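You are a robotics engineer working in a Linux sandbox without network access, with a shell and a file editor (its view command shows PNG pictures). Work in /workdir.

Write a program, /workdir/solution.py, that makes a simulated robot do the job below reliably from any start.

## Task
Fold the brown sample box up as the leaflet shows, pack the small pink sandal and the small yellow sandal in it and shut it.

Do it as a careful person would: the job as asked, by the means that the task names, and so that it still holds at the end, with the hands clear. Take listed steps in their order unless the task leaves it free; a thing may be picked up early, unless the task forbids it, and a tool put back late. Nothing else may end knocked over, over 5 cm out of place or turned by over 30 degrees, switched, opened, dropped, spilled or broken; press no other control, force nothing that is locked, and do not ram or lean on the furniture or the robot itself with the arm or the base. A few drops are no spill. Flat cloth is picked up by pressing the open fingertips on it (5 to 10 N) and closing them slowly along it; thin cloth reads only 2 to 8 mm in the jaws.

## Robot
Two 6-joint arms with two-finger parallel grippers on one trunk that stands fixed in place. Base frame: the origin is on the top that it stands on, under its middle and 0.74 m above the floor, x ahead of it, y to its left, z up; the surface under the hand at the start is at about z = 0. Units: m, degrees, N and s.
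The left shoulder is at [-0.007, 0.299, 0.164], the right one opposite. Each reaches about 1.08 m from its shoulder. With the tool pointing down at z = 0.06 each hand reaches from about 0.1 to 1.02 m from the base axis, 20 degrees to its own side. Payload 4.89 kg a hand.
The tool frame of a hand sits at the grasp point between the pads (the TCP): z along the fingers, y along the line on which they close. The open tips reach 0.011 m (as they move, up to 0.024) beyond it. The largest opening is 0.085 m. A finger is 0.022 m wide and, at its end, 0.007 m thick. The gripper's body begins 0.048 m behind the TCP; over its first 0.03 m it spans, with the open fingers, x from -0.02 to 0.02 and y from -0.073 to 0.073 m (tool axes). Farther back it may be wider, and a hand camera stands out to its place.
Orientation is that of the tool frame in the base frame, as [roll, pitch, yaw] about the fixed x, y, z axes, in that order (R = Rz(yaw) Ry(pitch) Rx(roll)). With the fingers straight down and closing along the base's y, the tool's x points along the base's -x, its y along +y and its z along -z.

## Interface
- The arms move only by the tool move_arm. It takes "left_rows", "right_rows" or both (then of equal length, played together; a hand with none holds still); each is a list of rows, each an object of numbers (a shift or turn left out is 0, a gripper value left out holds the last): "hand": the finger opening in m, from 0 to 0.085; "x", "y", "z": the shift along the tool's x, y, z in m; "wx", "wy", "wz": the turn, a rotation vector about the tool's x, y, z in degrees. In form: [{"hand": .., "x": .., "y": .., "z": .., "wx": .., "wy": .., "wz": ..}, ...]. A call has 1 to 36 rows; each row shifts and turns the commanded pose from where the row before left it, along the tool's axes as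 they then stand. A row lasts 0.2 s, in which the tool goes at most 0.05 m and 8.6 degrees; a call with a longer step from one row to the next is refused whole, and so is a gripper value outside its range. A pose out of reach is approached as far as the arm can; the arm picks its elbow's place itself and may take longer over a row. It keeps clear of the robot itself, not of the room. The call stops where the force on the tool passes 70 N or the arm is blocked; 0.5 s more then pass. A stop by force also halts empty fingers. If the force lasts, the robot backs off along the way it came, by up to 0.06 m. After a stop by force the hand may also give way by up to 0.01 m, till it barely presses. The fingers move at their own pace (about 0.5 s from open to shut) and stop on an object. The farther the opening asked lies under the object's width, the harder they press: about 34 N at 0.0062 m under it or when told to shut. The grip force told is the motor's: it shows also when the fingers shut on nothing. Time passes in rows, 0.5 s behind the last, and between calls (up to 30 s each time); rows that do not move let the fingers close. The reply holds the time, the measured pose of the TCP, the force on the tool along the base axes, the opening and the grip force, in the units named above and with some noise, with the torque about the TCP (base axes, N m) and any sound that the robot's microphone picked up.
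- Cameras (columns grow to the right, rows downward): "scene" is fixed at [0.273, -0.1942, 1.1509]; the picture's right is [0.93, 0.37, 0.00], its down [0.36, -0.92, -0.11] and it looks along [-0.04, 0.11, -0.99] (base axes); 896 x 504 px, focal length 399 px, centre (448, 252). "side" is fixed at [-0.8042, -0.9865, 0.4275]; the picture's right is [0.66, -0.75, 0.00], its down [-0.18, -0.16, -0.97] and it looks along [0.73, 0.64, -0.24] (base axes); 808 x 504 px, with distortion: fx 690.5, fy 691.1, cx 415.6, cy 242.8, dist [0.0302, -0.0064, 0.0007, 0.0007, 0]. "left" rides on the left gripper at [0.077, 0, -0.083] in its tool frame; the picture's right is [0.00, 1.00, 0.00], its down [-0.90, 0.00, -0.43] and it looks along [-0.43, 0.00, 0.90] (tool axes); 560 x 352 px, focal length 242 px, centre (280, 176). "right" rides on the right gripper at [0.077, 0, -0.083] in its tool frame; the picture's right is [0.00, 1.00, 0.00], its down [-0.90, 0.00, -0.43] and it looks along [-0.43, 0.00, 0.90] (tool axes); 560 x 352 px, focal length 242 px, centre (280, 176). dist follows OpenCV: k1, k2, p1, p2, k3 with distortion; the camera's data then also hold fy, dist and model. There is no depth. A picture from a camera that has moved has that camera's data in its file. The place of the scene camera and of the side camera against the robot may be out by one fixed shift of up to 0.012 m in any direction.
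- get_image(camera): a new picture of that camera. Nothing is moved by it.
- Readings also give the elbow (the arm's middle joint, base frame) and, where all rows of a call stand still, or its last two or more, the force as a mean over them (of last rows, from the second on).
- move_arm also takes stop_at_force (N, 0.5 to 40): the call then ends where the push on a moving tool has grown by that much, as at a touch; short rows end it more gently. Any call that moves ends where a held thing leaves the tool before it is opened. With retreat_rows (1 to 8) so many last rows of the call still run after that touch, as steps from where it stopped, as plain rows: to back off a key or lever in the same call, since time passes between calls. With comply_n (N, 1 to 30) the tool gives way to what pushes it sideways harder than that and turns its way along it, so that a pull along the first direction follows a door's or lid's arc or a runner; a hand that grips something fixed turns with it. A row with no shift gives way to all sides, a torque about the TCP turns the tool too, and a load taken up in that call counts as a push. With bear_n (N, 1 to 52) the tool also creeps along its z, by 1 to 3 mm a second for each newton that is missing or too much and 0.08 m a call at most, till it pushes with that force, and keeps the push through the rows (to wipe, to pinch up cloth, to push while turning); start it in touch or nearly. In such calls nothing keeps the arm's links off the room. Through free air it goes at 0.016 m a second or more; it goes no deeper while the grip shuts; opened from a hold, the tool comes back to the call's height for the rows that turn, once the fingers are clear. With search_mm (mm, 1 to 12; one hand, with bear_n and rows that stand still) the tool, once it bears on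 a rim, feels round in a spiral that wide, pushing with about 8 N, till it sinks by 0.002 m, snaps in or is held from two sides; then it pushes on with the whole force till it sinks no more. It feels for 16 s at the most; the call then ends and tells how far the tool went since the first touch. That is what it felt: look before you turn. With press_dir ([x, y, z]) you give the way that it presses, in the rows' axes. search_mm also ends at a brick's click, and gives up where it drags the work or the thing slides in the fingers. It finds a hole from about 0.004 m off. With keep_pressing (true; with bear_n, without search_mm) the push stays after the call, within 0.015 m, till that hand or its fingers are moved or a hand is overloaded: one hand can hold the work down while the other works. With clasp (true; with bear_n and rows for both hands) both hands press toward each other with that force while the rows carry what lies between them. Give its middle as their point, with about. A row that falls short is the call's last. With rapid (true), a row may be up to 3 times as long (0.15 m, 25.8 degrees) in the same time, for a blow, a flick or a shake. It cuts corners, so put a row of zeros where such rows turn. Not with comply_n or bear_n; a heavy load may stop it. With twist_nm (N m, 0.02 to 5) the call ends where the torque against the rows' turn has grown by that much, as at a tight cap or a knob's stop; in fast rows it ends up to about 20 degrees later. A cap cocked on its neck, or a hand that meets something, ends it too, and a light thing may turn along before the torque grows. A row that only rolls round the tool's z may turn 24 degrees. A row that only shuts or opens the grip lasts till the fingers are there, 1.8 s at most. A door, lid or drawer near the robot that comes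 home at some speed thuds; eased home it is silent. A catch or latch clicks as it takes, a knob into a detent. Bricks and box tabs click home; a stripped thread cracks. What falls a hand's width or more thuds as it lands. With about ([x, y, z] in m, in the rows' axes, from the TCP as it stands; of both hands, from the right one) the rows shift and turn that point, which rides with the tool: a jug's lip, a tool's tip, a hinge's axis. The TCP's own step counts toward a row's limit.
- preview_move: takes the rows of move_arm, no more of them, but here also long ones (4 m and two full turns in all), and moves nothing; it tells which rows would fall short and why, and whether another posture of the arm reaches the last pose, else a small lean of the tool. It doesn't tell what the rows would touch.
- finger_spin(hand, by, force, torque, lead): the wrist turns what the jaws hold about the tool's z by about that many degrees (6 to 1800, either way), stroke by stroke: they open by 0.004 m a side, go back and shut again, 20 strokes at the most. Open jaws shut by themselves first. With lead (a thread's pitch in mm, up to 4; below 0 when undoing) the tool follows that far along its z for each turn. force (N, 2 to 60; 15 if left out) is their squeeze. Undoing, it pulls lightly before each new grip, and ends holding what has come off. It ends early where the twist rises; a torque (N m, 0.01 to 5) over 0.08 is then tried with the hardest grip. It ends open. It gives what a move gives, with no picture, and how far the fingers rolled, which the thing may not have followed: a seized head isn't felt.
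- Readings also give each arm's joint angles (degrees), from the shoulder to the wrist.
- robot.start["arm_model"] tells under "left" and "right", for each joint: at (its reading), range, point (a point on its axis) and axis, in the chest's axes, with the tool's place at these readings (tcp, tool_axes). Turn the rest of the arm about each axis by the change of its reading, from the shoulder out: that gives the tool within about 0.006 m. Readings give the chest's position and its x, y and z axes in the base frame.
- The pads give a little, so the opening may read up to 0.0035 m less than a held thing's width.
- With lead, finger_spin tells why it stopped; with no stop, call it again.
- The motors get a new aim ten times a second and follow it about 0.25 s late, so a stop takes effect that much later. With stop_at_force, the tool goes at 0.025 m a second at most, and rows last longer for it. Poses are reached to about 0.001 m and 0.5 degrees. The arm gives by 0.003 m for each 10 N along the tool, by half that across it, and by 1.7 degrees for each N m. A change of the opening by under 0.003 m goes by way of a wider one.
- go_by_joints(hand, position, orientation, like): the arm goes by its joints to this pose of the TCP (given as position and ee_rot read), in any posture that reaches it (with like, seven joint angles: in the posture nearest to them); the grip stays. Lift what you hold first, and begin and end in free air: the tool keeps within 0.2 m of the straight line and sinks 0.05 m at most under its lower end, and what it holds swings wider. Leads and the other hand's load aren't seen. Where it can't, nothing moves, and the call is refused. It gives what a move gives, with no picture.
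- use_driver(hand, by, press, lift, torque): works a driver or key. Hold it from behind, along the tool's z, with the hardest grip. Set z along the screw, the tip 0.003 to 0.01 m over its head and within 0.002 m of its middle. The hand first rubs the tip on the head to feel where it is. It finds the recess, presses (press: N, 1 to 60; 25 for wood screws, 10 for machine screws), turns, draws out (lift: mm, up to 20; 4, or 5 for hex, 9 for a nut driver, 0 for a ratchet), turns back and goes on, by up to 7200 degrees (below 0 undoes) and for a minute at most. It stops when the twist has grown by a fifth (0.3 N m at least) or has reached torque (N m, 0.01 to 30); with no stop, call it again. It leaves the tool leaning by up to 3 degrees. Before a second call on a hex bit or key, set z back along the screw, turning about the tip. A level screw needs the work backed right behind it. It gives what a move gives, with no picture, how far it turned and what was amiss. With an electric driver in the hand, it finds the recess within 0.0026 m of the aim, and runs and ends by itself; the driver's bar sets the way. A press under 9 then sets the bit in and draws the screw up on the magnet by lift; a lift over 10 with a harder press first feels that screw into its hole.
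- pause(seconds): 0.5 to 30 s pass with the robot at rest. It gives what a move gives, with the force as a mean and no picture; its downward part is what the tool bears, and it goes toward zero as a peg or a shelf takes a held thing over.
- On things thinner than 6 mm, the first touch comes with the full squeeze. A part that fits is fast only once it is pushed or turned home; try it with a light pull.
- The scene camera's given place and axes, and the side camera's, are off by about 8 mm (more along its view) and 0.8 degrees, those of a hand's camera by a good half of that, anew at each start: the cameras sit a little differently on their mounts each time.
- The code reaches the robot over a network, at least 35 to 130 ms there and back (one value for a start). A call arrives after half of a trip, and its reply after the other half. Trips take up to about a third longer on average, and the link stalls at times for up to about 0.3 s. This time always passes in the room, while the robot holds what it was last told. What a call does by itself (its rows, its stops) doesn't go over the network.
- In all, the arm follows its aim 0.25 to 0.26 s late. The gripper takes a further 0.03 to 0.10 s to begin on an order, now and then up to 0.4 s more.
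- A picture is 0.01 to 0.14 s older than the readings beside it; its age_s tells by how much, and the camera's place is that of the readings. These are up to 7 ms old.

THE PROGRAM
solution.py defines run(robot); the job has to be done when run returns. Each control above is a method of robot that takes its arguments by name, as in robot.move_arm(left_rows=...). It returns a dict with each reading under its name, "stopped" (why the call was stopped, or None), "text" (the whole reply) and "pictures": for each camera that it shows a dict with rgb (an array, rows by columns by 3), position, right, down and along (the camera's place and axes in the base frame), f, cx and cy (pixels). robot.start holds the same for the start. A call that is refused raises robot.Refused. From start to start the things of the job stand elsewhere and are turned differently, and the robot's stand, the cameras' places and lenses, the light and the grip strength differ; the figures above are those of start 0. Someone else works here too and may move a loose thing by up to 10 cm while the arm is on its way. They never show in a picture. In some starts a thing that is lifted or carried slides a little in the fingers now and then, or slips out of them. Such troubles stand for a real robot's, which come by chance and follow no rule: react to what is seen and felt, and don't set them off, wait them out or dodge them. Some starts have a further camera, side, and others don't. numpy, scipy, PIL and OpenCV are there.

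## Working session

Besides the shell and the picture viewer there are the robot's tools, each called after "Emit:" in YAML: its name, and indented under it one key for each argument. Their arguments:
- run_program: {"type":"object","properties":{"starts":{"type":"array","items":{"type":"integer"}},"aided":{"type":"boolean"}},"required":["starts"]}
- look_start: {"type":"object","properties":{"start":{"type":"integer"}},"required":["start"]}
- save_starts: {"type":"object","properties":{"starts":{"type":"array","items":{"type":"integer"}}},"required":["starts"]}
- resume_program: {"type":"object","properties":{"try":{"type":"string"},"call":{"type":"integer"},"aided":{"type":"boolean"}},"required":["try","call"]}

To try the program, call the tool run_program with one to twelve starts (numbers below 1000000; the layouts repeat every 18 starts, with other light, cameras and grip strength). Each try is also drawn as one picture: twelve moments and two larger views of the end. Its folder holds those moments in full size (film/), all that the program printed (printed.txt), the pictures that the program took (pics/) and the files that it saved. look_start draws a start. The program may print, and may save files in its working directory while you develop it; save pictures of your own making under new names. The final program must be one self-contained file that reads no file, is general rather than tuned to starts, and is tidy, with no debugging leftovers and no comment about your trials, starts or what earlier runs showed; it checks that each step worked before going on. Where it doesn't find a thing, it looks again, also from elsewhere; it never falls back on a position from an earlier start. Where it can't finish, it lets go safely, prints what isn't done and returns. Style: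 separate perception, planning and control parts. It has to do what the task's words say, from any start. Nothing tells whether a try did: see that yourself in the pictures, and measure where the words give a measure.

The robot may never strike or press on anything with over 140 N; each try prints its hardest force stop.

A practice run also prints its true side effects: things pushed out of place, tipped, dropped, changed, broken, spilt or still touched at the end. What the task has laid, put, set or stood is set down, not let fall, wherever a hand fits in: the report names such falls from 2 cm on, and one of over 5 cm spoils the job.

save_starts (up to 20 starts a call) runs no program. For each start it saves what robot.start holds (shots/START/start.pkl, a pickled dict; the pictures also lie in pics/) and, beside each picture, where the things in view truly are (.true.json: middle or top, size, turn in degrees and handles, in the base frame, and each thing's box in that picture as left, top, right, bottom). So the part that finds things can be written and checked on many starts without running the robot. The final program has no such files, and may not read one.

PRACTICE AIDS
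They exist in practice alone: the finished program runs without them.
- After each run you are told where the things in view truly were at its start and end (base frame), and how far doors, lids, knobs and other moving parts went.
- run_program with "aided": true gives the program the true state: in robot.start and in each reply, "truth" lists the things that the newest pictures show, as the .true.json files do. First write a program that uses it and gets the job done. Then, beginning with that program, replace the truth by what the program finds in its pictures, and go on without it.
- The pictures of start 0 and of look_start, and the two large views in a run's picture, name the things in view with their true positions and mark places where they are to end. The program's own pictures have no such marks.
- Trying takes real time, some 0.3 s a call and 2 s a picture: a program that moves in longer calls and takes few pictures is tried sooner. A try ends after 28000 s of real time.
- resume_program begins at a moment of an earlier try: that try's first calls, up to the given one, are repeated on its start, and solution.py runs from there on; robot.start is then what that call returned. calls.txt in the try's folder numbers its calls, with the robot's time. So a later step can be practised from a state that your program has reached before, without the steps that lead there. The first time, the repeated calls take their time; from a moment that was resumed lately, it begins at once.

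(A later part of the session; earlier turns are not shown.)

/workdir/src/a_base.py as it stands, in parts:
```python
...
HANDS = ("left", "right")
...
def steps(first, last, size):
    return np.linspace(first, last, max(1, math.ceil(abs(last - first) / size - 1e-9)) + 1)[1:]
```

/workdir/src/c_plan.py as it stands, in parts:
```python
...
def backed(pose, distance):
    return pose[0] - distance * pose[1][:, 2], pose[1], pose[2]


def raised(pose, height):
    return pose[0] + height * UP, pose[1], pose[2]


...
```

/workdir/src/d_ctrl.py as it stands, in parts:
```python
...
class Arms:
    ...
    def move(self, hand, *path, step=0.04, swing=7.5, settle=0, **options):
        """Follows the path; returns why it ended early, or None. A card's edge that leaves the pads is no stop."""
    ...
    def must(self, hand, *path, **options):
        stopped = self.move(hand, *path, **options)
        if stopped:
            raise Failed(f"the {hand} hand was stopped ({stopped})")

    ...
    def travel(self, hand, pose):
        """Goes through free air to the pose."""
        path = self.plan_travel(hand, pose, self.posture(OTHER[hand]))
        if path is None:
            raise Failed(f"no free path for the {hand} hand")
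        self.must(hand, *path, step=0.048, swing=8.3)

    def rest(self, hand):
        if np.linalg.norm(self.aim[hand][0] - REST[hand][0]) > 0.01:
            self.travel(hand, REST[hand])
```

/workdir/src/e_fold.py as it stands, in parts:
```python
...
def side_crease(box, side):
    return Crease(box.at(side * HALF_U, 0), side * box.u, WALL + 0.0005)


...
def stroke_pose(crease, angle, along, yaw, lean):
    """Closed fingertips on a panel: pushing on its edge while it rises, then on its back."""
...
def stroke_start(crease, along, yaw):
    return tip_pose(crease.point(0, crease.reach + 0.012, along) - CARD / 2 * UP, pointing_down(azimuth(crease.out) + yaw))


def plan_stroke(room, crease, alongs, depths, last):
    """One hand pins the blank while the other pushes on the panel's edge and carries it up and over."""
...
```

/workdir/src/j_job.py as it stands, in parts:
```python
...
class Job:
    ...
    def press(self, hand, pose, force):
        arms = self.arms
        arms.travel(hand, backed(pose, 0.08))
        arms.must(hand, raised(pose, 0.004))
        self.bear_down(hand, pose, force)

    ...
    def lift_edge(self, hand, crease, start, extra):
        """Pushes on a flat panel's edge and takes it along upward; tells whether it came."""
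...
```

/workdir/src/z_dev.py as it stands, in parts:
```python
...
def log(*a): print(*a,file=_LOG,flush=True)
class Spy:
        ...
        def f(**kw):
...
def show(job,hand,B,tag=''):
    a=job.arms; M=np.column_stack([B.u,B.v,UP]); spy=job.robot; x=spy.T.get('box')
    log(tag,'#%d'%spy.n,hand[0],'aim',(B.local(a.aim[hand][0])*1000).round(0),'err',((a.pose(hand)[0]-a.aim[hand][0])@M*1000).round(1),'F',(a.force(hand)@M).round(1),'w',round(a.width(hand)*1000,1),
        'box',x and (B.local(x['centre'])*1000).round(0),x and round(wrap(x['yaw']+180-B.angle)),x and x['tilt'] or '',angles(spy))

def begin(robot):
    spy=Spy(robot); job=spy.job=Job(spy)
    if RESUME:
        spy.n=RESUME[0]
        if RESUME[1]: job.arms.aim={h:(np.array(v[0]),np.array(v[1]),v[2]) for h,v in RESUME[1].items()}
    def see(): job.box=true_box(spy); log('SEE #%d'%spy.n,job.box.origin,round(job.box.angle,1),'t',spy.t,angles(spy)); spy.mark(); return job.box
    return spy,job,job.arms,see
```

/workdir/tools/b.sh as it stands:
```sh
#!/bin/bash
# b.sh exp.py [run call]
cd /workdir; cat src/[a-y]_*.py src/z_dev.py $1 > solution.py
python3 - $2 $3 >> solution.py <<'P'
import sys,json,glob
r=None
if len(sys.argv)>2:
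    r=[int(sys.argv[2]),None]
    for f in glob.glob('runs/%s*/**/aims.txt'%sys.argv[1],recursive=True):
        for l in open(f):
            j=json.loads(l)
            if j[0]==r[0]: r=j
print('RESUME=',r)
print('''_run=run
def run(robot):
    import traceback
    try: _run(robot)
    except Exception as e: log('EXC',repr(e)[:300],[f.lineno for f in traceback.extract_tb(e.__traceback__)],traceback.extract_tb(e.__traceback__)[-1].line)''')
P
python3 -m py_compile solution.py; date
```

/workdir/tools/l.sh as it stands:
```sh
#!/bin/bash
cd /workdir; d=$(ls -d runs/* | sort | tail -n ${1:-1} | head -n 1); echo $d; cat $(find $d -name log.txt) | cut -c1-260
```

```bash
cd /workdir; grep -v 'held thing' runs/020_start4/log.txt | tail -32 | cut -c1-200; python3 -c "import mujoco" ; pip list 2>/dev/null | head -40; for r in 022 023 024; do echo $r; head -4 runs/${r}*/log.txt | cut -c1-200; done
```

```text
sweep #57 l aim [73. 55. 23.] err [-1.2  1.4  2.6] F [-0.2  2.2  6.6] w 34.3 box [-5. -7.  2.] 0  lbe=-1 lfe=108 ls=70 rbe=3 rfe=-1 rs=67
free #60 l aim [ 82.  74. 104.] err [-0.2  0.5 -0.5] F [-1.  -1.1  0.9] w 63.1 box [ -1. -14.   2.] -3  lbe=-1 lfe=54 ls=70 rbe=2 rfe=-1 rs=67
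SEE #60 [ 0.165 -0.22   0.   ] -15.7 t 134.5 lbe=-1 lfe=54 ls=70 rbe=2 rfe=-1 rs=67
above #62 l aim [-107.   74.   24.] err [ 0.2 -0.1 -0.1] F [ 0.4  0.9 -0.3] w 76.9 box [ 2. -0.  2.] 0  lbe=-1 lfe=54 ls=70 rbe=2 rfe=1 rs=67
planted #63 l aim [-107.   74.   15.] err [-0.1 -0.7  3.9] F [-3.6 -0.3  9.4] w 78.6 box [ 3. -2.  2.] -1  lbe=-1 lfe=54 ls=70 rbe=2 rfe=1 rs=67
sweep #65 l aim [-73.  55.  23.] err [-0.1 -0.1  2.6] F [-1.7  2.6  9.8] w 30.4 box [ -0. -15.   2.] -6  lbe=-1 lfe=54 ls=70 rbe=3 rfe=110 rs=73
free #67 l aim [-82.  74. 104.] err [ 1.   0.9 -0. ] F [ 0.8 -0.5 -0.7] w 62.6 box [ -1. -17.   2.] -5  lbe=-1 lfe=54 ls=70 rbe=3 rfe=54 rs=68
SEE #67 [ 0.159 -0.236  0.   ] -21.0 t 145.6 lbe=-1 lfe=54 ls=70 rbe=3 rfe=54 rs=68
hold #72 r aim [ 13. -16.  13.] err [ 1.5  2.6 13.6] F [-6.7 -1.  51.6] w 0.2 box [0. 0. 1.] 0  lbe=-1 lfe=54 ls=70 rbe=3 rfe=54 rs=68
down #74 l aim [  0. 222.  23.] err [1.2 1.1 1.1] F [-1.  -0.3  2.8] w 0.0 box [0. 0. 1.] 0  lbe=-1 lfe=54 ls=70 rbe=3 rfe=54 rs=68
push #75 l aim [  0. 204.  23.] err [0.8 6.8 1.5] F [-0.9 23.2  8.7] w 0.0 box [0. 0. 1.] 0  lbe=-1 lfe=54 ls=70 rbe=3 rfe=54 rs=68
20 #76 l aim [  0. 201.  40.] err [ 0.7  7.2 -1.7] F [ 1.1 23.   4.6] w 0.0 box [ 0. -1.  1.] 0  iw=8 lbe=-1 lfe=54 ls=70 rbe=3 rfe=54 rs=68 wt=7
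40 #77 l aim [  0. 192.  55.] err [0.7 6.9 2.3] F [-2.  22.6 12. ] w 0.0 box [ 0. -1.  1.] 0  iw=23 lbe=-1 lfe=54 ls=70 rbe=3 rfe=54 rs=68 wt=13
60 #78 l aim [  0. 179.  67.] err [1.1 3.3 5. ] F [-3.6 13.8 18.1] w 0.0 box [ 0. -1.  1.] 0  iw=54 lbe=-1 lfe=54 ls=70 rbe=3 rfe=54 rs=68 wt=6
top #79 l aim [  0. 156.  77.] err [0.8 0.5 3.7] F [-1.1  2.4 10.8] w 0.0 box [ 0. -1.  1.] 0  iw=82 lbe=-1 lfe=54 ls=70 rbe=3 rfe=54 rs=68 wt=7
free #81 l aim [  0. 199. 136.] err [-0.2  0.4 -0.9] F [-0.4  0.9 -0.6] w 0.0 box [4. 1. 2.] 0  iw=38 lbe=-1 lfe=54 ls=70 rbe=3 rfe=54 rs=68
SEE #81 [ 0.163 -0.237  0.   ] -21.0 t 171.0 iw=38 lbe=-1 lfe=54 ls=70 rbe=3 rfe=54 rs=68
1 -0.02131122758985292 0.02243687424561503
-1 0.029987286064566285 0.022171520920933274
hold #85 r aim [ 53. -65.  15.] err [ 0.9  1.7 11.2] F [-5.5 -0.6 48.4] w 0.2 box [-1. -0.  1.] 0  iw=38 lbe=-1 lfe=54 ls=70 rbe=3 rs=68
roll #86 l aim [  0. 227.  47.] err [ 0.1  0.8 -0.5] F [ 0.7 -0.5  0.7] w 0.0 box [-1. -0.  1.] 0  iw=38 lbe=-1 lfe=54 ls=70 rbe=3 rfe=54 rs=68
roll #87 l aim [  0. 212.  26.] err [-0.  -0.1 -0.3] F [-0.5 -0.5 -1.1] w 0.0 box [-1. -0.  1.] 0  iw=38 lbe=-1 lfe=54 ls=70 rbe=3 rfe=54 rs=68
roll #88 l aim [  0. 183.  26.] err [0.4 0.6 0.1] F [ 1.   2.1 -0.9] w 0.0 box [-1. -0.  1.] 0  fw=3 iw=51 lbe=-1 lfe=54 ls=70 rbe=3 rfe=54 rs=68 wt=4
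roll #89 l aim [  0. 176.  38.] err [ 0.5  1.3 -0.4] F [-1.1  2.8 -0.6] w 0.0 box [-1. -0.  1.] 0  fw=11 iw=56 lbe=-1 lfe=54 ls=70 rbe=3 rfe=54 rs=68 wt=5
roll #90 l aim [  0. 163.  53.] err [0.5 2.2 0.1] F [-0.7  8.   1.1] w 0.0 box [-1. -0.  1.] 0  fw=23 iw=66 lbe=-1 lfe=54 ls=70 rbe=3 rfe=54 rs=68 wt=8
roll #91 l aim [  0. 142.  65.] err [0.4 4.1 3.8] F [-3.7 13.5 12.2] w 0.0 box [-1. -0.  1.] 0  fw=42 iw=79 lbe=-1 lfe=62 ls=64 rbe=3 rfe=62 rs=64 wt=13
roll #92 l aim [ -0. 124.  75.] err [0.3 2.7 6.2] F [-3.4 10.6 17.9] w 0.0 box [-1. -0.  1.] 0  fw=63 iw=69 lbe=-1 lfe=75 ls=62 rbe=3 rfe=75 rs=62 wt=11
roll #93 l aim [  0. 114.  93.] err [ 0.7  0.2 -0.1] F [0.6 1.6 0. ] w 0.0 box [-1. -0.  1.] 0  fw=73 iw=51 lbe=-1 lfe=80 ls=61 rbe=3 rfe=80 rs=61 wt=4
roll #94 l aim [ -0.  92. 115.] err [0.2 0.9 0.4] F [-0.7  1.2  1. ] w 0.0 box [-1. -0.  1.] 0  fw=70 iw=57 lbe=-1 lfe=78 ls=60 rbe=3 rfe=78 rs=60 wt=5
roll #95 l aim [  0.  69. 105.] err [0.8 0.5 1.5] F [-1.4  0.8  3.9] w 0.0 box [-1. -0.  1.] 0  fw=82 iw=65 lbe=-1 lfe=92 ls=62 rbe=3 rfe=92 rs=62 wt=7
roll #96 l aim [ 0. 60. 83.] err [ 1.6 -1.8 10.2] F [-0.6 -8.5 25.9] w 0.0 box [-1. -0.  1.] 0  fw=96 iw=66 lbe=-1 lfe=117 ls=65 rbe=3 rfe=117 rs=65 wt=6
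  NOTE #97 ['stopped in row 3 (left hand): the force on the tool passed its limit at 74 N (the readings are from after the stop); the commanded pose is now the measured one']
022
SEE #31 [ 0.225 -0.135  0.   ] 11.8 t 0 lbe=-6 lfe=-6 ls=77 rfe=1
push #32 r aim [-173.   70.   23.] err [ 0.3 -0.6  1.2] F [-4.1 -1.   6.6] w 0.0 box [0. 0. 2.] 0  lbe=-6 lfe=-6 ls=77 rfe=1
[-0.02, 0.08, 0.0] [-1.4  1.1 17.5]
  NOTE #33 ['stopped in row 1 (right hand): the force on the tool passed its limit at 70 N (the readings are from after the stop); the commanded pose is now the measured one'] [([0.0441, -0.102, 0.023
023
SEE #31 [ 0.225 -0.135  0.   ] 11.8 t 0 lbe=-6 lfe=-6 ls=77 rfe=1
  NOTE #34 ['stopped in row 3 (right hand): the force on the tool passed its limit at 70 N (the readings are from after the stop); the commanded pose is now the measured one'] [([0.0397, -0.1025, 0.02
0.039 -0.103 [ 0.0397 -0.1025  0.0239] [-0.2  0.7  0.5] [0.02, -0.04, 0.0] stopped in row 3 (right hand): the force on the tool passed its limit at 70 N (the readings are from after the stop); the com
0.042 -0.103 [ 0.0416 -0.1029  0.0239] [0.6 0.1 5.3] [-0.08, 0.02, 0.04] None
024
SEE #31 [ 0.225 -0.135  0.   ] 11.8 t 0 lbe=-6 lfe=-6 ls=77 rfe=1
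flat 0.039 -0.103 [ 0.0396 -0.1035  0.0238] [-0.4 -3.4  9.5] None
flat 0.04 -0.13 [ 0.0402 -0.1306  0.024 ] [-1.5 -2.7  8.2] None
flat 0.049 -0.13 [ 0.0497 -0.1298  0.0238] [-3.2  0.5  8.8] None
```

View /workdir/runs/035_start4/film.png

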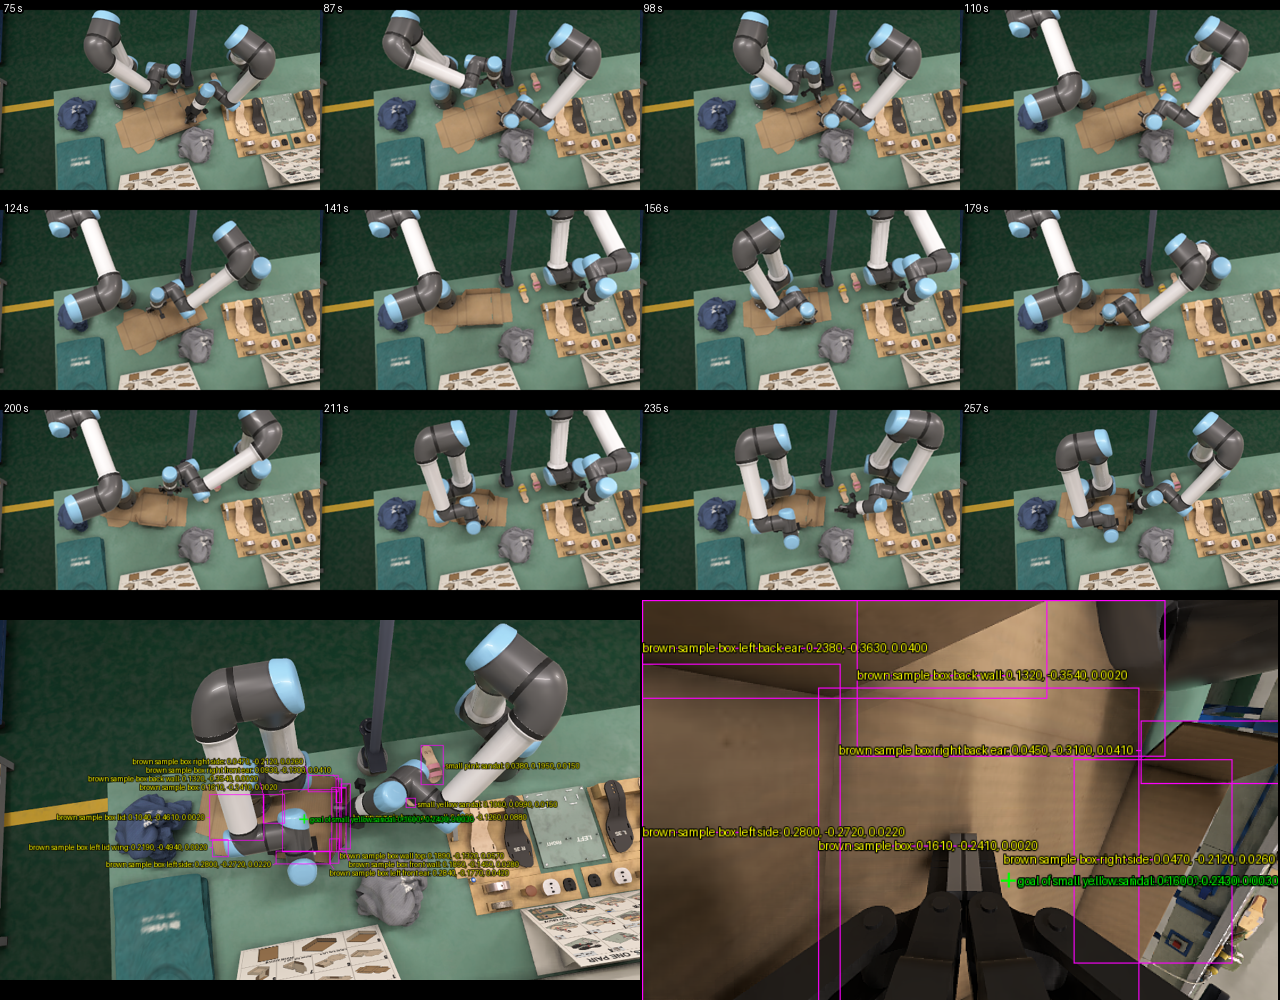

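```bash
cd /workdir; ls tools old; for r in runs/*; do n=$(ls $r/pics 2>/dev/null | wc -l); echo -n "$r:$n "; done; ls runs/003*/pics runs/004*/pics runs/002*/pics | head -80
```

```text
old:
dev.py
e1.py
ear_pair.py
ear_trick.py
kin.py
lib0.py
lib1.py

tools:
b.sh
l.sh
mont.py
s1.py
s2.py
s3.py
s4.py
s5.py
s6.py
s7.py
s8.py
srch.py
summ.py
t2.py
t_kin.py
runs/002_start0:14 runs/003_start0:28 runs/004_start0:8 runs/005_start2:20 runs/006_start2:16 runs/007_start2:16 runs/008_start2:18 runs/009_start2:14 runs/010_start2:12 runs/011_start2:14 runs/012_start2:14 runs/013_start2:14 runs/014_start2:6 runs/015_start2:4 runs/016_start7:14 runs/017_start4:10 runs/018_start4:0 runs/019_start4:0 runs/020_start4:0 runs/021_start4:8 runs/022_start4:4 runs/023_start4:0 runs/024_start4:0 runs/025_start4:0 runs/026_start4:0 runs/027_start4:0 runs/028_start4:0 runs/029_start4:0 runs/030_start13:8 runs/030_start5:8 runs/031_start4:0 runs/032_start4:0 runs/033_start4:0 runs/034_start4:0 runs/035_start4:0 runs/002_start0/pics:
000_left.json
000_left.png
000_right.json
000_right.png
000_scene.json
000_scene.png
000_side.json
000_side.png
002_right.json
002_right.png
004_right.json
004_right.png
007_right.json
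007_right.png

runs/003_start0/pics:
000_left.json
000_left.png
000_right.json
000_right.png
000_scene.json
000_scene.png
000_side.json
000_side.png
005_right.json
005_right.png
007_right.json
007_right.png
009_right.json
009_right.png
011_right.json
011_right.png
015_left.json
015_left.png
018_left.json
018_left.png
020_left.json
020_left.png
022_left.json
022_left.png
023_scene.json
023_scene.png
024_side.json
024_side.png

runs/004_start0/pics:
000_left.json
000_left.png
000_right.json
000_right.png
000_scene.json
000_scene.png
000_side.json
000_side.png
```

```bash
cd /workdir; python3 - <<'E'
import cv2,glob,numpy as np
fs=sorted(glob.glob('runs/003_start0/pics/0[0-2]*_right.png'))[1:]+sorted(glob.glob('runs/003_start0/pics/0[1-2]*_left.png'))
im=[cv2.imread(f) for f in fs]; print(fs)
cv2.imwrite('v/a.jpg',np.vstack([np.hstack(im[i:i+2]) for i in range(0,8,2)]),[1,88])
E
cat runs/003_start0/pics/005_right.json
```

```text
['runs/003_start0/pics/005_right.png', 'runs/003_start0/pics/007_right.png', 'runs/003_start0/pics/009_right.png', 'runs/003_start0/pics/011_right.png', 'runs/003_start0/pics/015_left.png', 'runs/003_start0/pics/018_left.png', 'runs/003_start0/pics/020_left.png', 'runs/003_start0/pics/022_left.png']
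{"position": [0.4976, -0.2307, 0.3472], "right": [-0.0017, 1.0, -0.002], "down": [0.7122, 0.0025, 0.7019], "along": [0.7019, -0.0002, -0.7122], "f": 242.0, "cx": 280.0, "cy": 176.0, "age_s": 0.029}
```

View /workdir/v/a.jpg

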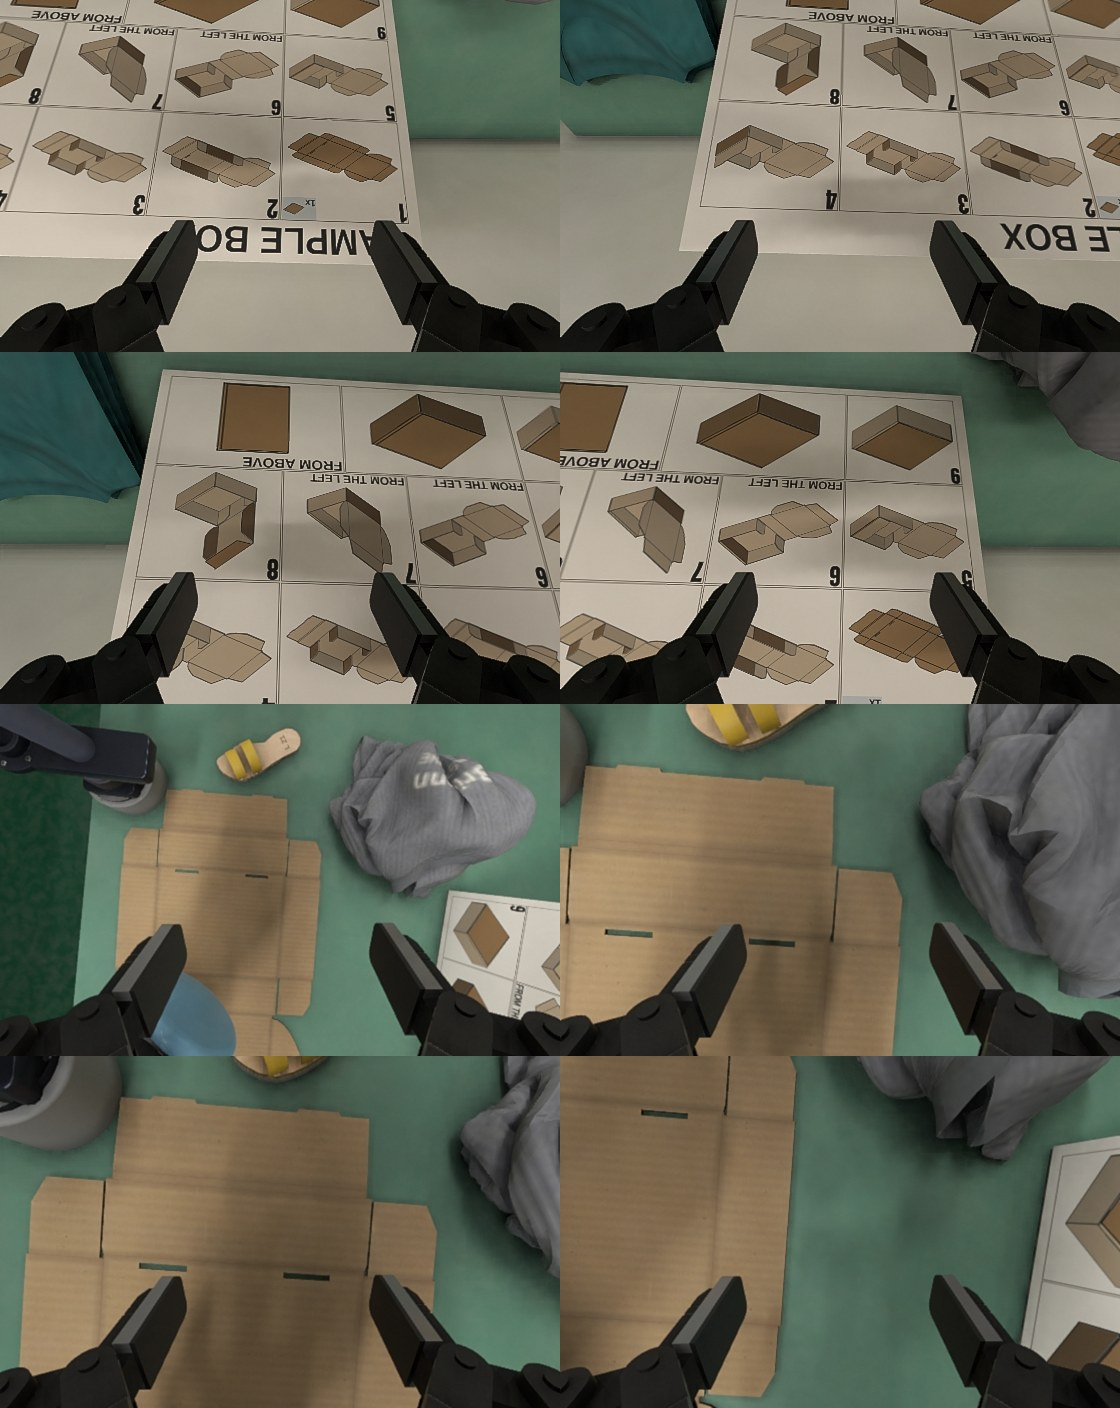

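```bash
cd /workdir; cat > tools/rect.py <<'E'
import cv2,glob,json,sys,numpy as np
def rect(f,x,y,az,u0,u1,v0,v1,s,z=0.003):
    c=json.load(open(f[:-4]+'.json')); im=cv2.imread(f); a=np.radians(az)
    U,V=np.meshgrid(np.arange(u0,u1,s),np.arange(v1,v0,-s))
    P=np.stack([x+U*np.cos(a)-V*np.sin(a),y+U*np.sin(a)+V*np.cos(a),U*0+z],-1)-c['position']
    d=P@c['along']; o=cv2.remap(im,(c['cx']-0.5+c['f']*(P@c['right'])/d).astype('f4'),(c['cy']-0.5+c['f']*(P@c['down'])/d).astype('f4'),cv2.INTER_CUBIC)
    for k in np.arange(np.ceil(u0/0.02)*0.02,u1,0.02): cv2.line(o,(int((k-u0)/s),0),(int((k-u0)/s),8),(0,0,255)); cv2.putText(o,'%d'%round(k*1000),(int((k-u0)/s),20),0,0.35,(0,0,255))
    for k in np.arange(np.ceil(v0/0.02)*0.02,v1,0.02): cv2.line(o,(0,int((v1-k)/s)),(8,int((v1-k)/s)),(0,0,255)); cv2.putText(o,'%d'%round(k*1000),(10,int((v1-k)/s)+4),0,0.35,(0,0,255))
    return o
if __name__=='__main__':
    a=rect('runs/003_start0/pics/020_left.png',0.153,-0.208,2,-0.18,0.18,0.05,0.23,0.0003)
    b=rect('runs/003_start0/pics/022_left.png',0.153,-0.208,2,-0.18,0.18,-0.17,0.0,0.0003)
    cv2.imwrite('v/a.jpg',np.vstack([a,b]),[1,90])
E
python3 tools/rect.py
```

```text
(no output)
```

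View /workdir/v/a.jpg

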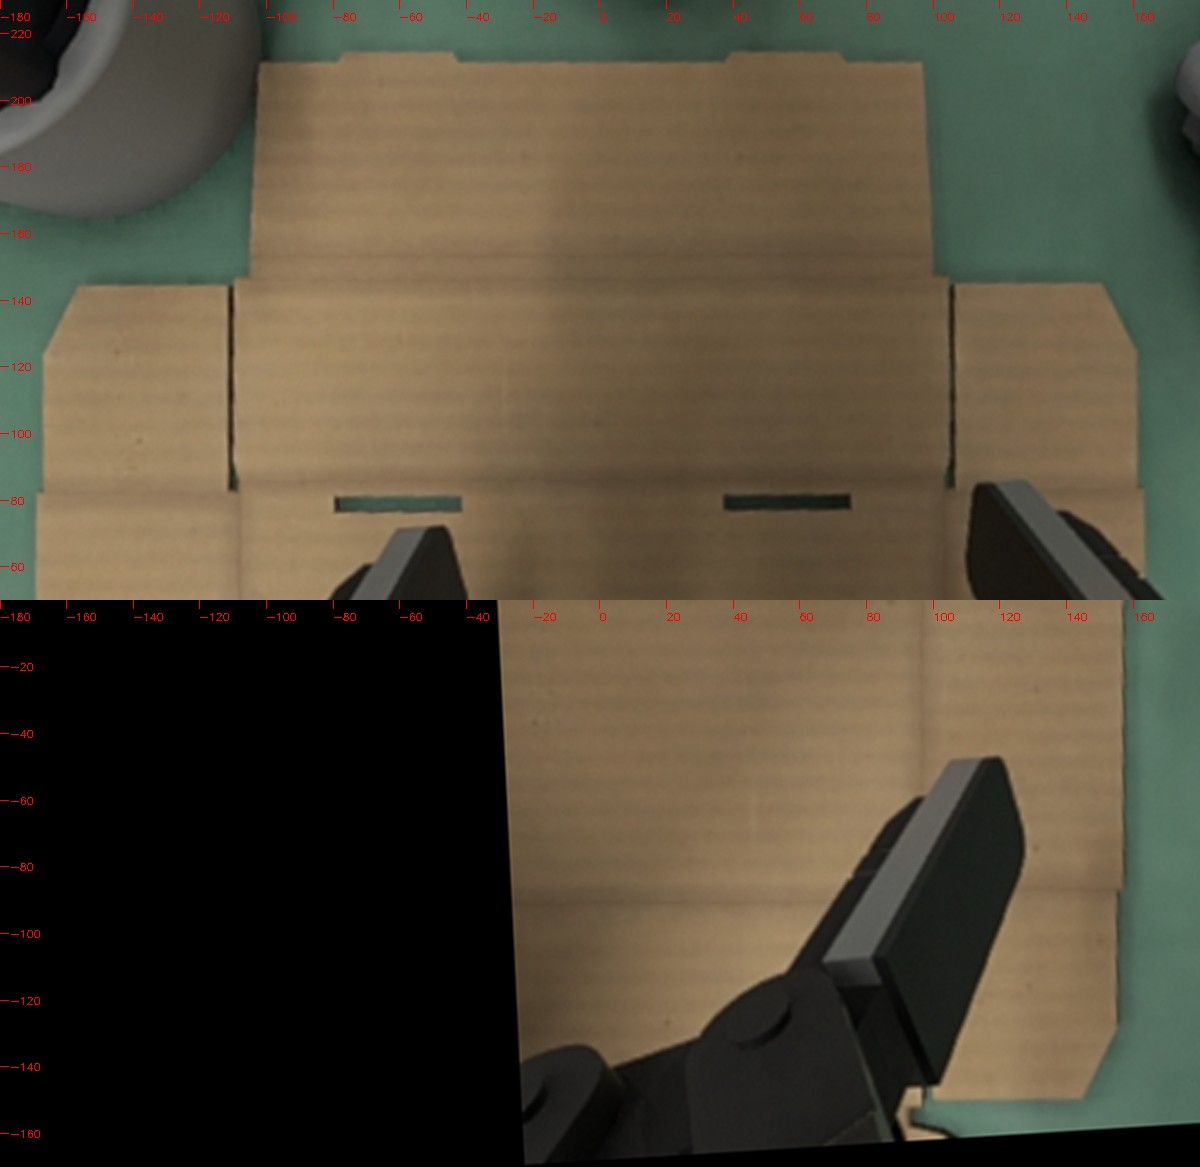

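```bash
cd /workdir; grep -hE '(ls|rs)=1[3-9][0-9]' runs/0*/log.txt runs/0*/printed.txt 2>/dev/null | cut -c1-200 | head -30; grep -lE 'side[^,]{0,12}1[3-9][0-9]' runs/0*/printed.txt; tail -25 runs/005_start2/printed.txt | cut -c1-220
```

```text
140 #23 cmd [ 63.  -55.   34.3] p [ 63.9 -56.3  35.7] F [0.  0.5 1.5] w 0.0033 box [ 0.8 -0.6  2. ] -142.0 lbe=-5.3 lfe=-5.2 ls=138.5 rbe=0.3 rs=0.6
150 #30 cmd [ 58.  -55.   27.1] p [ 63.6 -56.2  34.9] F [-0.2 -0.5  1.3] w 0.003 box [ 0.8 -0.6  2. ] -142.0 lbe=-6.1 lfe=-6 ls=138.9 rbe=0.3 rs=0.6
150 #7 cmd [51.3 -0.  54.2] p [51.5 -1.4 59.8] F [ 3.2  1.  11.8] w 0.0 box [-10.4  -2.    2. ] -141.0 lbe=-10.1 lfe=-10 ls=142.1 rbe=0.4 rs=0.5
170 #8 cmd [45.7 -1.4 51.2] p [45.7 -1.4 51.2] F [ 8.4  8.4 36.4] w 0.0 box [-10.4  -2.    1. ] -141.0 lbe=-32.9 lfe=-32.8 ls=152.3 rbe=0.4 rs=0.5
180 #9 cmd [41.5 -2.5 44.9] p [41.5 -2.5 44.9] F [-0.2  0.2 10.1] w 0.0 box [-13.1  -3.7   2. ] -141.0 lbe=-69.9 lfe=-69.5 ls=159.9 rbe=0.4 rfe=0.3 rs=0.5
over #27 l aim [64. -0. 35.] err [0.7 0.2 3.1] F [ 0.2 -0.1  6.1] w 2.7 box [ 3. -1.  2.] 0  lbe=-2 lfe=-2 ls=137
over #49 r aim [-64.  50.  35.] err [-0.3 -0.4  2.2] F [1.1 0.8 7.9] w 3.0 box [-2.  1.  2.] 0  lbe=-1 lfe=-1 ls=69 rbe=-13 rfe=-2 rs=138
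140 #12 l aim [72. 70. 57.] err [ 0.6 -0.6  1.9] F [1.8 0.2 4.4] w 0.0 box [-3.  1.  2.] 0  ls=135 rfe=1
178 #13 l aim [60. 70. 28.] err [ 5.4 -0.8 21.5] F [ 6.7 10.  47.6] w 0.0 box [-3.  1.  2.] 0  lbe=-15 lfe=-15 ls=147 rfe=1
144 #45 r aim [-80.  70.  52.] err [-1.5 -0.1  0.8] F [-2.3 -0.8  4.5] w 0.0 box [ 4. -2.  2.] 0  lbe=-6 lfe=-6 ls=77 rbe=-1 rfe=-1 rs=135
150 #69 r aim [-75.  70.  48.] err [0.5 0.9 5.7] F [-6.5 -0.2  7.6] w 0.0 box [ 3. -3.  2.] 0  lbe=-6 lfe=-6 ls=77 rbe=-10 rfe=-10 rs=140
150 #44 r aim [-75.  70.  48.] err [-0.1 -0.7  2.8] F [-6.7 -1.8 10.5] w 0.0 box [ 4. -3.  2.] 0  lbe=-6 lfe=-6 ls=77 rbe=-13 rfe=-13 rs=142
150 #44 r aim [-75.  70.  48.] err [-0.2 -0.4  2.9] F [-7.2 -0.   9.9] w 0.0 box [ 4. -2.  2.] 0  lbe=-6 lfe=-6 ls=77 rbe=-12 rfe=-12 rs=142
 right t 2.4 p [ 0.4196 -0.3503  0.251 ] err [-0.4 -0.3  1. ] aerr [ 0.1 -0.1  0.1] F [0.8, -0.7, -0.2] w 0.0002 q [-10.5, -20.0, 0.0, 120.4, 100.5, 89.9, 41.4]
 left t 4.9 p [ 0.1654 -0.151   0.2009] err [ -2.2  28.5 161.9] aerr [-0.4  2.8  5.3] F [-0.8, -0.1, -0.9] w 0.0 q [75.0, 10.6, 0.0, 108.7, 135.4, 111.3, 22.3]
 left t 6.2 p [ 0.1644 -0.1509  0.1826] err [ -3.2  28.6 162.6] aerr [-0.5  2.8  5.3] F [0.4, 0.8, -0.1] w 0.0 q [75.1, 11.9, 0.0, 110.1, 138.1, 111.3, 22.4]
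 #3 box [0.231, -0.219, 0.002] -142.0 0 {'bw': -0.0, 'fw': -0.0, 'iw': -0.0, 'lbe': 0.0, 'lfe': -0.0, 'llw': 0.0, 'ls': 0.0, 'lid': 0.0, 'rfe': -0.0, 'rs': 0.0, 'wt': -0.0} FL [0.4, 0.8, -0.1] FR [-0.3, 0.0, 1.0] []
 left t 7.8 p [ 0.1737 -0.154   0.1626] err [  6.1  25.5 142.6] aerr [-0.5  2.8  5.3] F [-0.4, 0.0, -0.2] w 0.0 q [74.2, 14.0, 0.0, 111.1, 141.4, 111.0, 21.5]
 #3 box [0.231, -0.219, 0.002] -142.0 0 {'bw': -0.0, 'fw': -0.0, 'iw': -0.0, 'lbe': 0.0, 'lfe': -0.0, 'llw': 0.0, 'ls': 0.0, 'lid': 0.0, 'rfe': -0.0, 'rs': 0.0, 'wt': -0.0} FL [-0.4, 0.0, -0.2] FR [0.8, -1.0, -0.3] []
 right t 10.1 p [ 0.3987 -0.1502  0.0327] err [-1.   0.5  0.7] aerr [0.1 0.1 0.2] F [-0.7, 0.6, -0.3] w 0.0002 q [20.5, 9.5, 0.0, 132.4, 141.8, 89.9, 72.3]
STOP stopped in row 1 (right hand): the force on the tool changed by as much as was asked; the commanded pose now lies on the row's line, as far along as the tool got
table right t 11.6 p [ 0.3995 -0.1512  0.0238] err [0. 0. 0.] aerr [0. 0. 0.] F [-1.3, 0.1, 1.3] w 0.0002 q [20.3, 10.7, 0.0, 132.9, 143.7, 89.9, 72.1]
 right t 12.3 p [ 0.3994 -0.1513  0.0248] err [-0.3 -0.6  0. ] aerr [-0.2  0.2 -0.2] F [-0.2, 0.5, -0.3] w 0.0002 q [20.4, 10.7, 0.0, 132.6, 143.0, 90.1, 72.7]
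STOP stopped in row 8 (right hand): the force on the tool changed by as much as was asked; the commanded pose now lies on the row's line, as far along as the tool got
edge right t 14.6 p [ 0.39   -0.1584  0.0254] err [0. 0. 0.] aerr [0. 0. 0.] F [-0.8, -0.4, 0.7] w 0.0002 q [19.9, 9.2, 0.0, 134.4, 143.4, 90.1, 72.1]
 #11 box [0.229, -0.221, 0.002] -142.0 0 {'bw': 0.0, 'fw': -0.0, 'iw': -0.0, 'lbe': 0.1, 'lfe': 0.0, 'llw': 0.0, 'ls': -0.0, 'lid': -0.0, 'rfe': 0.0, 'rs': 0.0, 'wt': -0.0} FL [-0.6, 0.9, -0.1] FR [-0.8, -0.4, 0.7] ["sto
ue 0.06060279522820371
10 #12 box [0.229, -0.221, 0.002] -142.0 0 {'bw': 0.0, 'fw': -0.0, 'iw': 0.0, 'lbe': 0.1, 'lfe': 0.0, 'llw': 0.0, 'ls': -0.0, 'lid': -0.0, 'rfe': 0.0, 'rs': 0.0, 'wt': -0.0} FL [0.9, -1.5, 0.5] FR [-0.5, 0.5, -0.8] []
25 #13 box [0.229, -0.221, 0.002] -142.0 0 {'bw': 0.0, 'fw': -0.0, 'iw': 0.0, 'lbe': 0.1, 'lfe': 0.0, 'llw': 0.0, 'ls': -0.0, 'lid': -0.0, 'rfe': 0.0, 'rs': 0.0, 'wt': -0.0} FL [0.2, -0.1, 1.0] FR [0.5, 0.0, -0.5] []
45 #14 box [0.229, -0.221, 0.002] -142.0 0 {'bw': 0.0, 'fw': -0.0, 'iw': 0.0, 'lbe': 0.1, 'lfe': 0.0, 'llw': 0.0, 'ls': -0.0, 'lid': -0.0, 'rfe': 0.0, 'rs': 0.0, 'wt': -0.0} FL [0.4, 0.2, 0.3] FR [-0.2, -0.4, -1.1] []
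rel #16 box [0.229, -0.221, 0.002] -142.0 0 {'bw': 0.0, 'fw': -0.0, 'iw': 0.0, 'lbe': 0.1, 'lfe': 0.0, 'llw': 0.0, 'ls': -0.0, 'lid': -0.0, 'rfe': 0.0, 'rs': 0.0, 'wt': -0.0} FL [0.0, 0.5, 0.6] FR [-0.8, -0.5, -0.1] []
```

```bash
cd /workdir; cat > exp/x7.py <<'E'
QUIET=False
def run(robot):
    spy,job,a,see=begin(robot); box=see()
    for h in HANDS: a.must(h,raised(a.aim[h],0.08))
    cr=side_crease(box,-1)
    hand, along, yaw, lean, hold = plan_stroke(job.room, cr, (-.07,),(.13,.175),150)[1]
    log(hand,along,yaw,lean)
    start=stroke_start(cr,along,yaw); a.rest('left'); a.travel(hand,raised(start,0.09)); job.press('left',hold,40)
    assert job.lift_edge(hand,cr,start,0)
    P=lambda k,al=along:stroke_pose(cr,k,al,yaw,lean)
    S=lambda t:show(job,hand,box,t)
    a.must(hand,*[P(k) for k in steps(42,135,7)]); S('135')
    a.must(hand,*[P(k) for k in steps(135,60,12)]); S('rel')
    a.must(hand,*[P(k) for k in steps(60,135,12)]); S('135'); spy.pause(seconds=8); S('held')
    a.must(hand,*[P(k) for k in steps(135,60,12)]); S('rel')
    a.must(hand,*[P(k,np.interp(k,(60,140),(along,-0.055))) for k in steps(60,150,12)]); S('150')
    for k in (158,166,174,182,190):
        r=a.move(hand,P(k,-0.055),step=0.004); S(k)
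        if r or spy.T['right side']['now']>168: break
    a.must(hand,*[P(k,-0.055) for k in steps(170,70,12)]); S('rel')
    a.must(hand,raised(a.aim[hand],0.06)); S('free'); a.must('left',backed(hold,0.08)); see()
E
tools/b.sh exp/x7.py 021 31
```

```text
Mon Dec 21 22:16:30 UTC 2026
```

Emit:
resume_program:
  try: "021_start4"
  call: 31
  aided: true

```text
start 4: the program ran to its end; ended at 124 s after 26 calls; force stops 0; side effects: none; picture: runs/036_start4/film.png
truly, at the start (base frame, m): brown sample box middle [0.184, -0.26, 0.002], turned 173.0 degrees; small pink sandal middle [0.038, 0.195, 0.015], turned 5.0 degrees; brown sample box inside top [0.184, -0.262, 0.003], turned 173.0 degrees; small yellow sandal middle [0.106, 0.099, 0.015], turned -174.0 degrees; grey t-shirt middle [0.43, -0.019, 0.047]; folded teal t-shirt middle [0.467, -0.724, 0.029], turned -89.0 degrees; folded teal t-shirt middle [0.484, -0.719, 0.009], turned -91.0 degrees; brown sample box left front ear middle [0.327, -0.165, 0.002], turned to -0.0 degrees (shut 90.0, open 0.0); box leaflet middle [0.626, -0.286, 0.133], turned -88.0 degrees; jewel stud middle [0.438, 0.234, 0.022], turned 0.0 degrees; brown sample box left lid wing middle [0.274, -0.503, 0.002], turned to 0.0 degrees (shut 90.0, open 0.0); brown sample box inner wall middle [0.206, -0.082, 0.002], turned to -0.0 degrees (shut 90.0, open 0.0); brown sample box wall top middle [0.202, -0.113, 0.002], turned to -0.0 degrees (shut 90.0, open 0.0); brown sample box left side middle [0.314, -0.276, 0.002], turned to 0.0 degrees (shut 90.0, open 0.0); bent shank middle [0.257, 0.212, 0.035], turned 0.0 degrees; brown sample box left back ear middle [0.3, -0.388, 0.002], turned to 0.0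 degrees (shut 90.0, open 0.0)
truly, at the end (base frame, m): brown sample box middle [0.229, -0.136, 0.002], turned -168.0 degrees; small pink sandal middle [0.038, 0.195, 0.015], turned 5.0 degrees; brown sample box inside top [0.229, -0.138, 0.003], turned -168.0 degrees; small yellow sandal middle [0.106, 0.099, 0.015], turned -174.0 degrees; brown sample box left front ear middle [0.314, -0.004, 0.029], turned to -5.8 degrees (shut 90.0, open 0.0); brown sample box left side middle [0.335, -0.114, 0.03], turned to 76.9 degrees (shut 90.0, open 0.0); brown sample box right front ear middle [0.09, -0.058, 0.031], turned to -40.9 degrees (shut 90.0, open 0.0); brown sample box right side middle [0.131, -0.157, 0.031], turned to 92.5 degrees (shut 90.0, open 0.0); brown sample box front wall middle [0.205, -0.023, 0.002], turned to 0.2 degrees (shut 90.0, open 0.0); brown sample box wall top middle [0.198, 0.009, 0.002], turned to -0.0 degrees (shut 90.0, open 0.0); brown sample box inner wall middle [0.192, 0.04, 0.002], turned to -0.0 degrees (shut 90.0, open 0.0); grey t-shirt middle [0.43, -0.019, 0.047]; brown sample box right back ear middle [0.133, -0.264, 0.031], turned to -40.9 degrees (shut 90.0, open 0.0); brown sample box left back ear middle [0.36, -0.224, 0.029], turned to -5.9 degrees (shut 90.0, open 0.0); brown sample box back wall middle [0.252, -0.25, 0.002], turned to 0.0 degrees (shut 90.0, open 0.0); bent shank middle [0.257, 0.212, 0.035], turned 0.0 degrees
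truly, parts that move: brown sample box left front ear turns from 90 (shut) to 0 (open) degrees: -0 at the start, -5.8 to -0 on the way, -5.8 at the end; brown sample box left lid wing turns from 90 (shut) to 0 (open) degrees: 0 at the start, 0 to 0 on the way, 0 at the end; brown sample box inner wall turns from 90 (shut) to 0 (open) degrees: -0 at the start, -0 to -0 on the way, -0 at the end; brown sample box wall top turns from 90 (shut) to 0 (open) degrees: -0 at the start, -0 to -0 on the way, -0 at the end; brown sample box left side turns from 90 (shut) to 0 (open) degrees: 0 at the start, 0 to 77 on the way, 76.9 at the end; brown sample box left back ear turns from 90 (shut) to 0 (open) degrees: 0 at the start, -5.9 to 0 on the way, -5.9 at the end; brown sample box right front ear turns from 90 (shut) to 0 (open) degrees: 0.8 at the start, -78.8 to 0.8 on the way, -40.9 at the end; brown sample box front wall turns from 90 (shut) to 0 (open) degrees: 0 at the start, 0 to 0.2 on the way, 0.2 at the end
```

```bash
cd /workdir; tools/l.sh
```

```text
runs/036_start4
SEE #31 [ 0.225 -0.135  0.   ] 11.8 t 0 lbe=-6 lfe=-6 ls=77 rfe=1
right -0.07 90 25
push #42 r aim [-165.   70.   24.] err [0. 0. 0.] F [-4.9  0.7  3. ] w 0.0 box [-0. -1.  2.] 0  lbe=-6 lfe=-6 ls=77 rfe=1
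40 #43 r aim [-144.   70.   57.] err [-4.  -1.2  0.3] F [-20.2  -3.9  10.1] w 0.0 box [ 4. -3.  2.] 0  lbe=-6 lfe=-6 ls=77 rfe=1 rs=36
135 #44 r aim [-84.  70.  57.] err [ 1.6 -0.2 -0.2] F [-0.5 -0.6  3.5] w 0.0 box [ 4. -3.  2.] 0  lbe=-6 lfe=-6 ls=77 rs=131
rel #45 r aim [-131.   70.   69.] err [0.8 0.1 2.7] F [-4.   0.6  9. ] w 0.0 box [ 4. -3.  2.] 0  lbe=-6 lfe=-6 ls=77 rs=64
135 #46 r aim [-84.  70.  57.] err [ 1.3 -0.6  0.6] F [-2.   1.5  2.2] w 0.0 box [ 4. -3.  2.] 0  lbe=-6 lfe=-6 ls=77 rs=130
held #47 r aim [-84.  70.  57.] err [ 1.3 -0.6  0.6] F [-2.   1.5  2.2] w 0.0 box [ 4. -3.  2.] 0  lbe=-6 lfe=-6 ls=77 rs=130
rel #48 r aim [-131.   70.   69.] err [1.7 0.2 3.6] F [-4.2  0.1 10.4] w 0.0 box [ 4. -3.  2.] 0  lbe=-6 lfe=-6 ls=77 rs=66
150 #49 r aim [-75.  55.  48.] err [-0.   0.4  3.2] F [-7.3  1.6  8.9] w 0.0 box [ 4. -3.  2.] 0  lbe=-6 lfe=-6 ls=77 rbe=-12 rfe=-12 rs=141
158 #50 r aim [-72.  55.  42.] err [-0.5  0.3  5.2] F [-9.2  2.8 12.3] w 0.0 box [ 4. -3.  2.] 0  lbe=-6 lfe=-6 ls=77 rbe=-28 rfe=-28 rs=147
166 #51 r aim [-70.  55.  36.] err [0.2 0.2 6.1] F [-5.4  0.  13.7] w 0.0 box [ 4. -3.  2.] 0  lbe=-6 lfe=-6 ls=77 rbe=-57 rfe=-57 rs=156
174 #52 r aim [-68.  55.  29.] err [0.4 0.2 8.6] F [-8.1  0.2 24.1] w 0.0 box [ 4. -3.  2.] 0  lbe=-6 lfe=-6 ls=77 rbe=-78 rfe=-78 rs=161
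182 #53 r aim [-68.  55.  23.] err [ 0.2  0.3 14.3] F [-8.7 -1.7 37.6] w 0.0 box [ 4. -3.  1.] 0  lbe=-6 lfe=-6 ls=77 rbe=-79 rfe=-79 rs=162
190 #54 r aim [-68.  55.  16.] err [ 0.6  0.5 20.3] F [-8.8 -5.2 54.4] w 0.0 box [ 4. -3.  1.] 0  lbe=-6 lfe=-6 ls=77 rbe=-79 rfe=-79 rs=163
rel #55 r aim [-125.   55.   75.] err [1.8 0.2 0.5] F [ 1.   0.3 -0.3] w 0.0 box [ 4. -3.  2.] 0  lbe=-6 lfe=-6 ls=77 rbe=-41 rfe=-41 rs=93
free #56 r aim [-125.   55.  135.] err [0.8 0.  0.5] F [-0.2 -0.1  0.5] w 0.0 box [ 4. -3.  2.] 0  lbe=-6 lfe=-6 ls=77 rbe=-41 rfe=-41 rs=93
SEE #57 [ 0.229 -0.136  0.   ] 11.8 t 123.5 lbe=-6 lfe=-6 ls=77 rbe=-41 rfe=-41 rs=92
```

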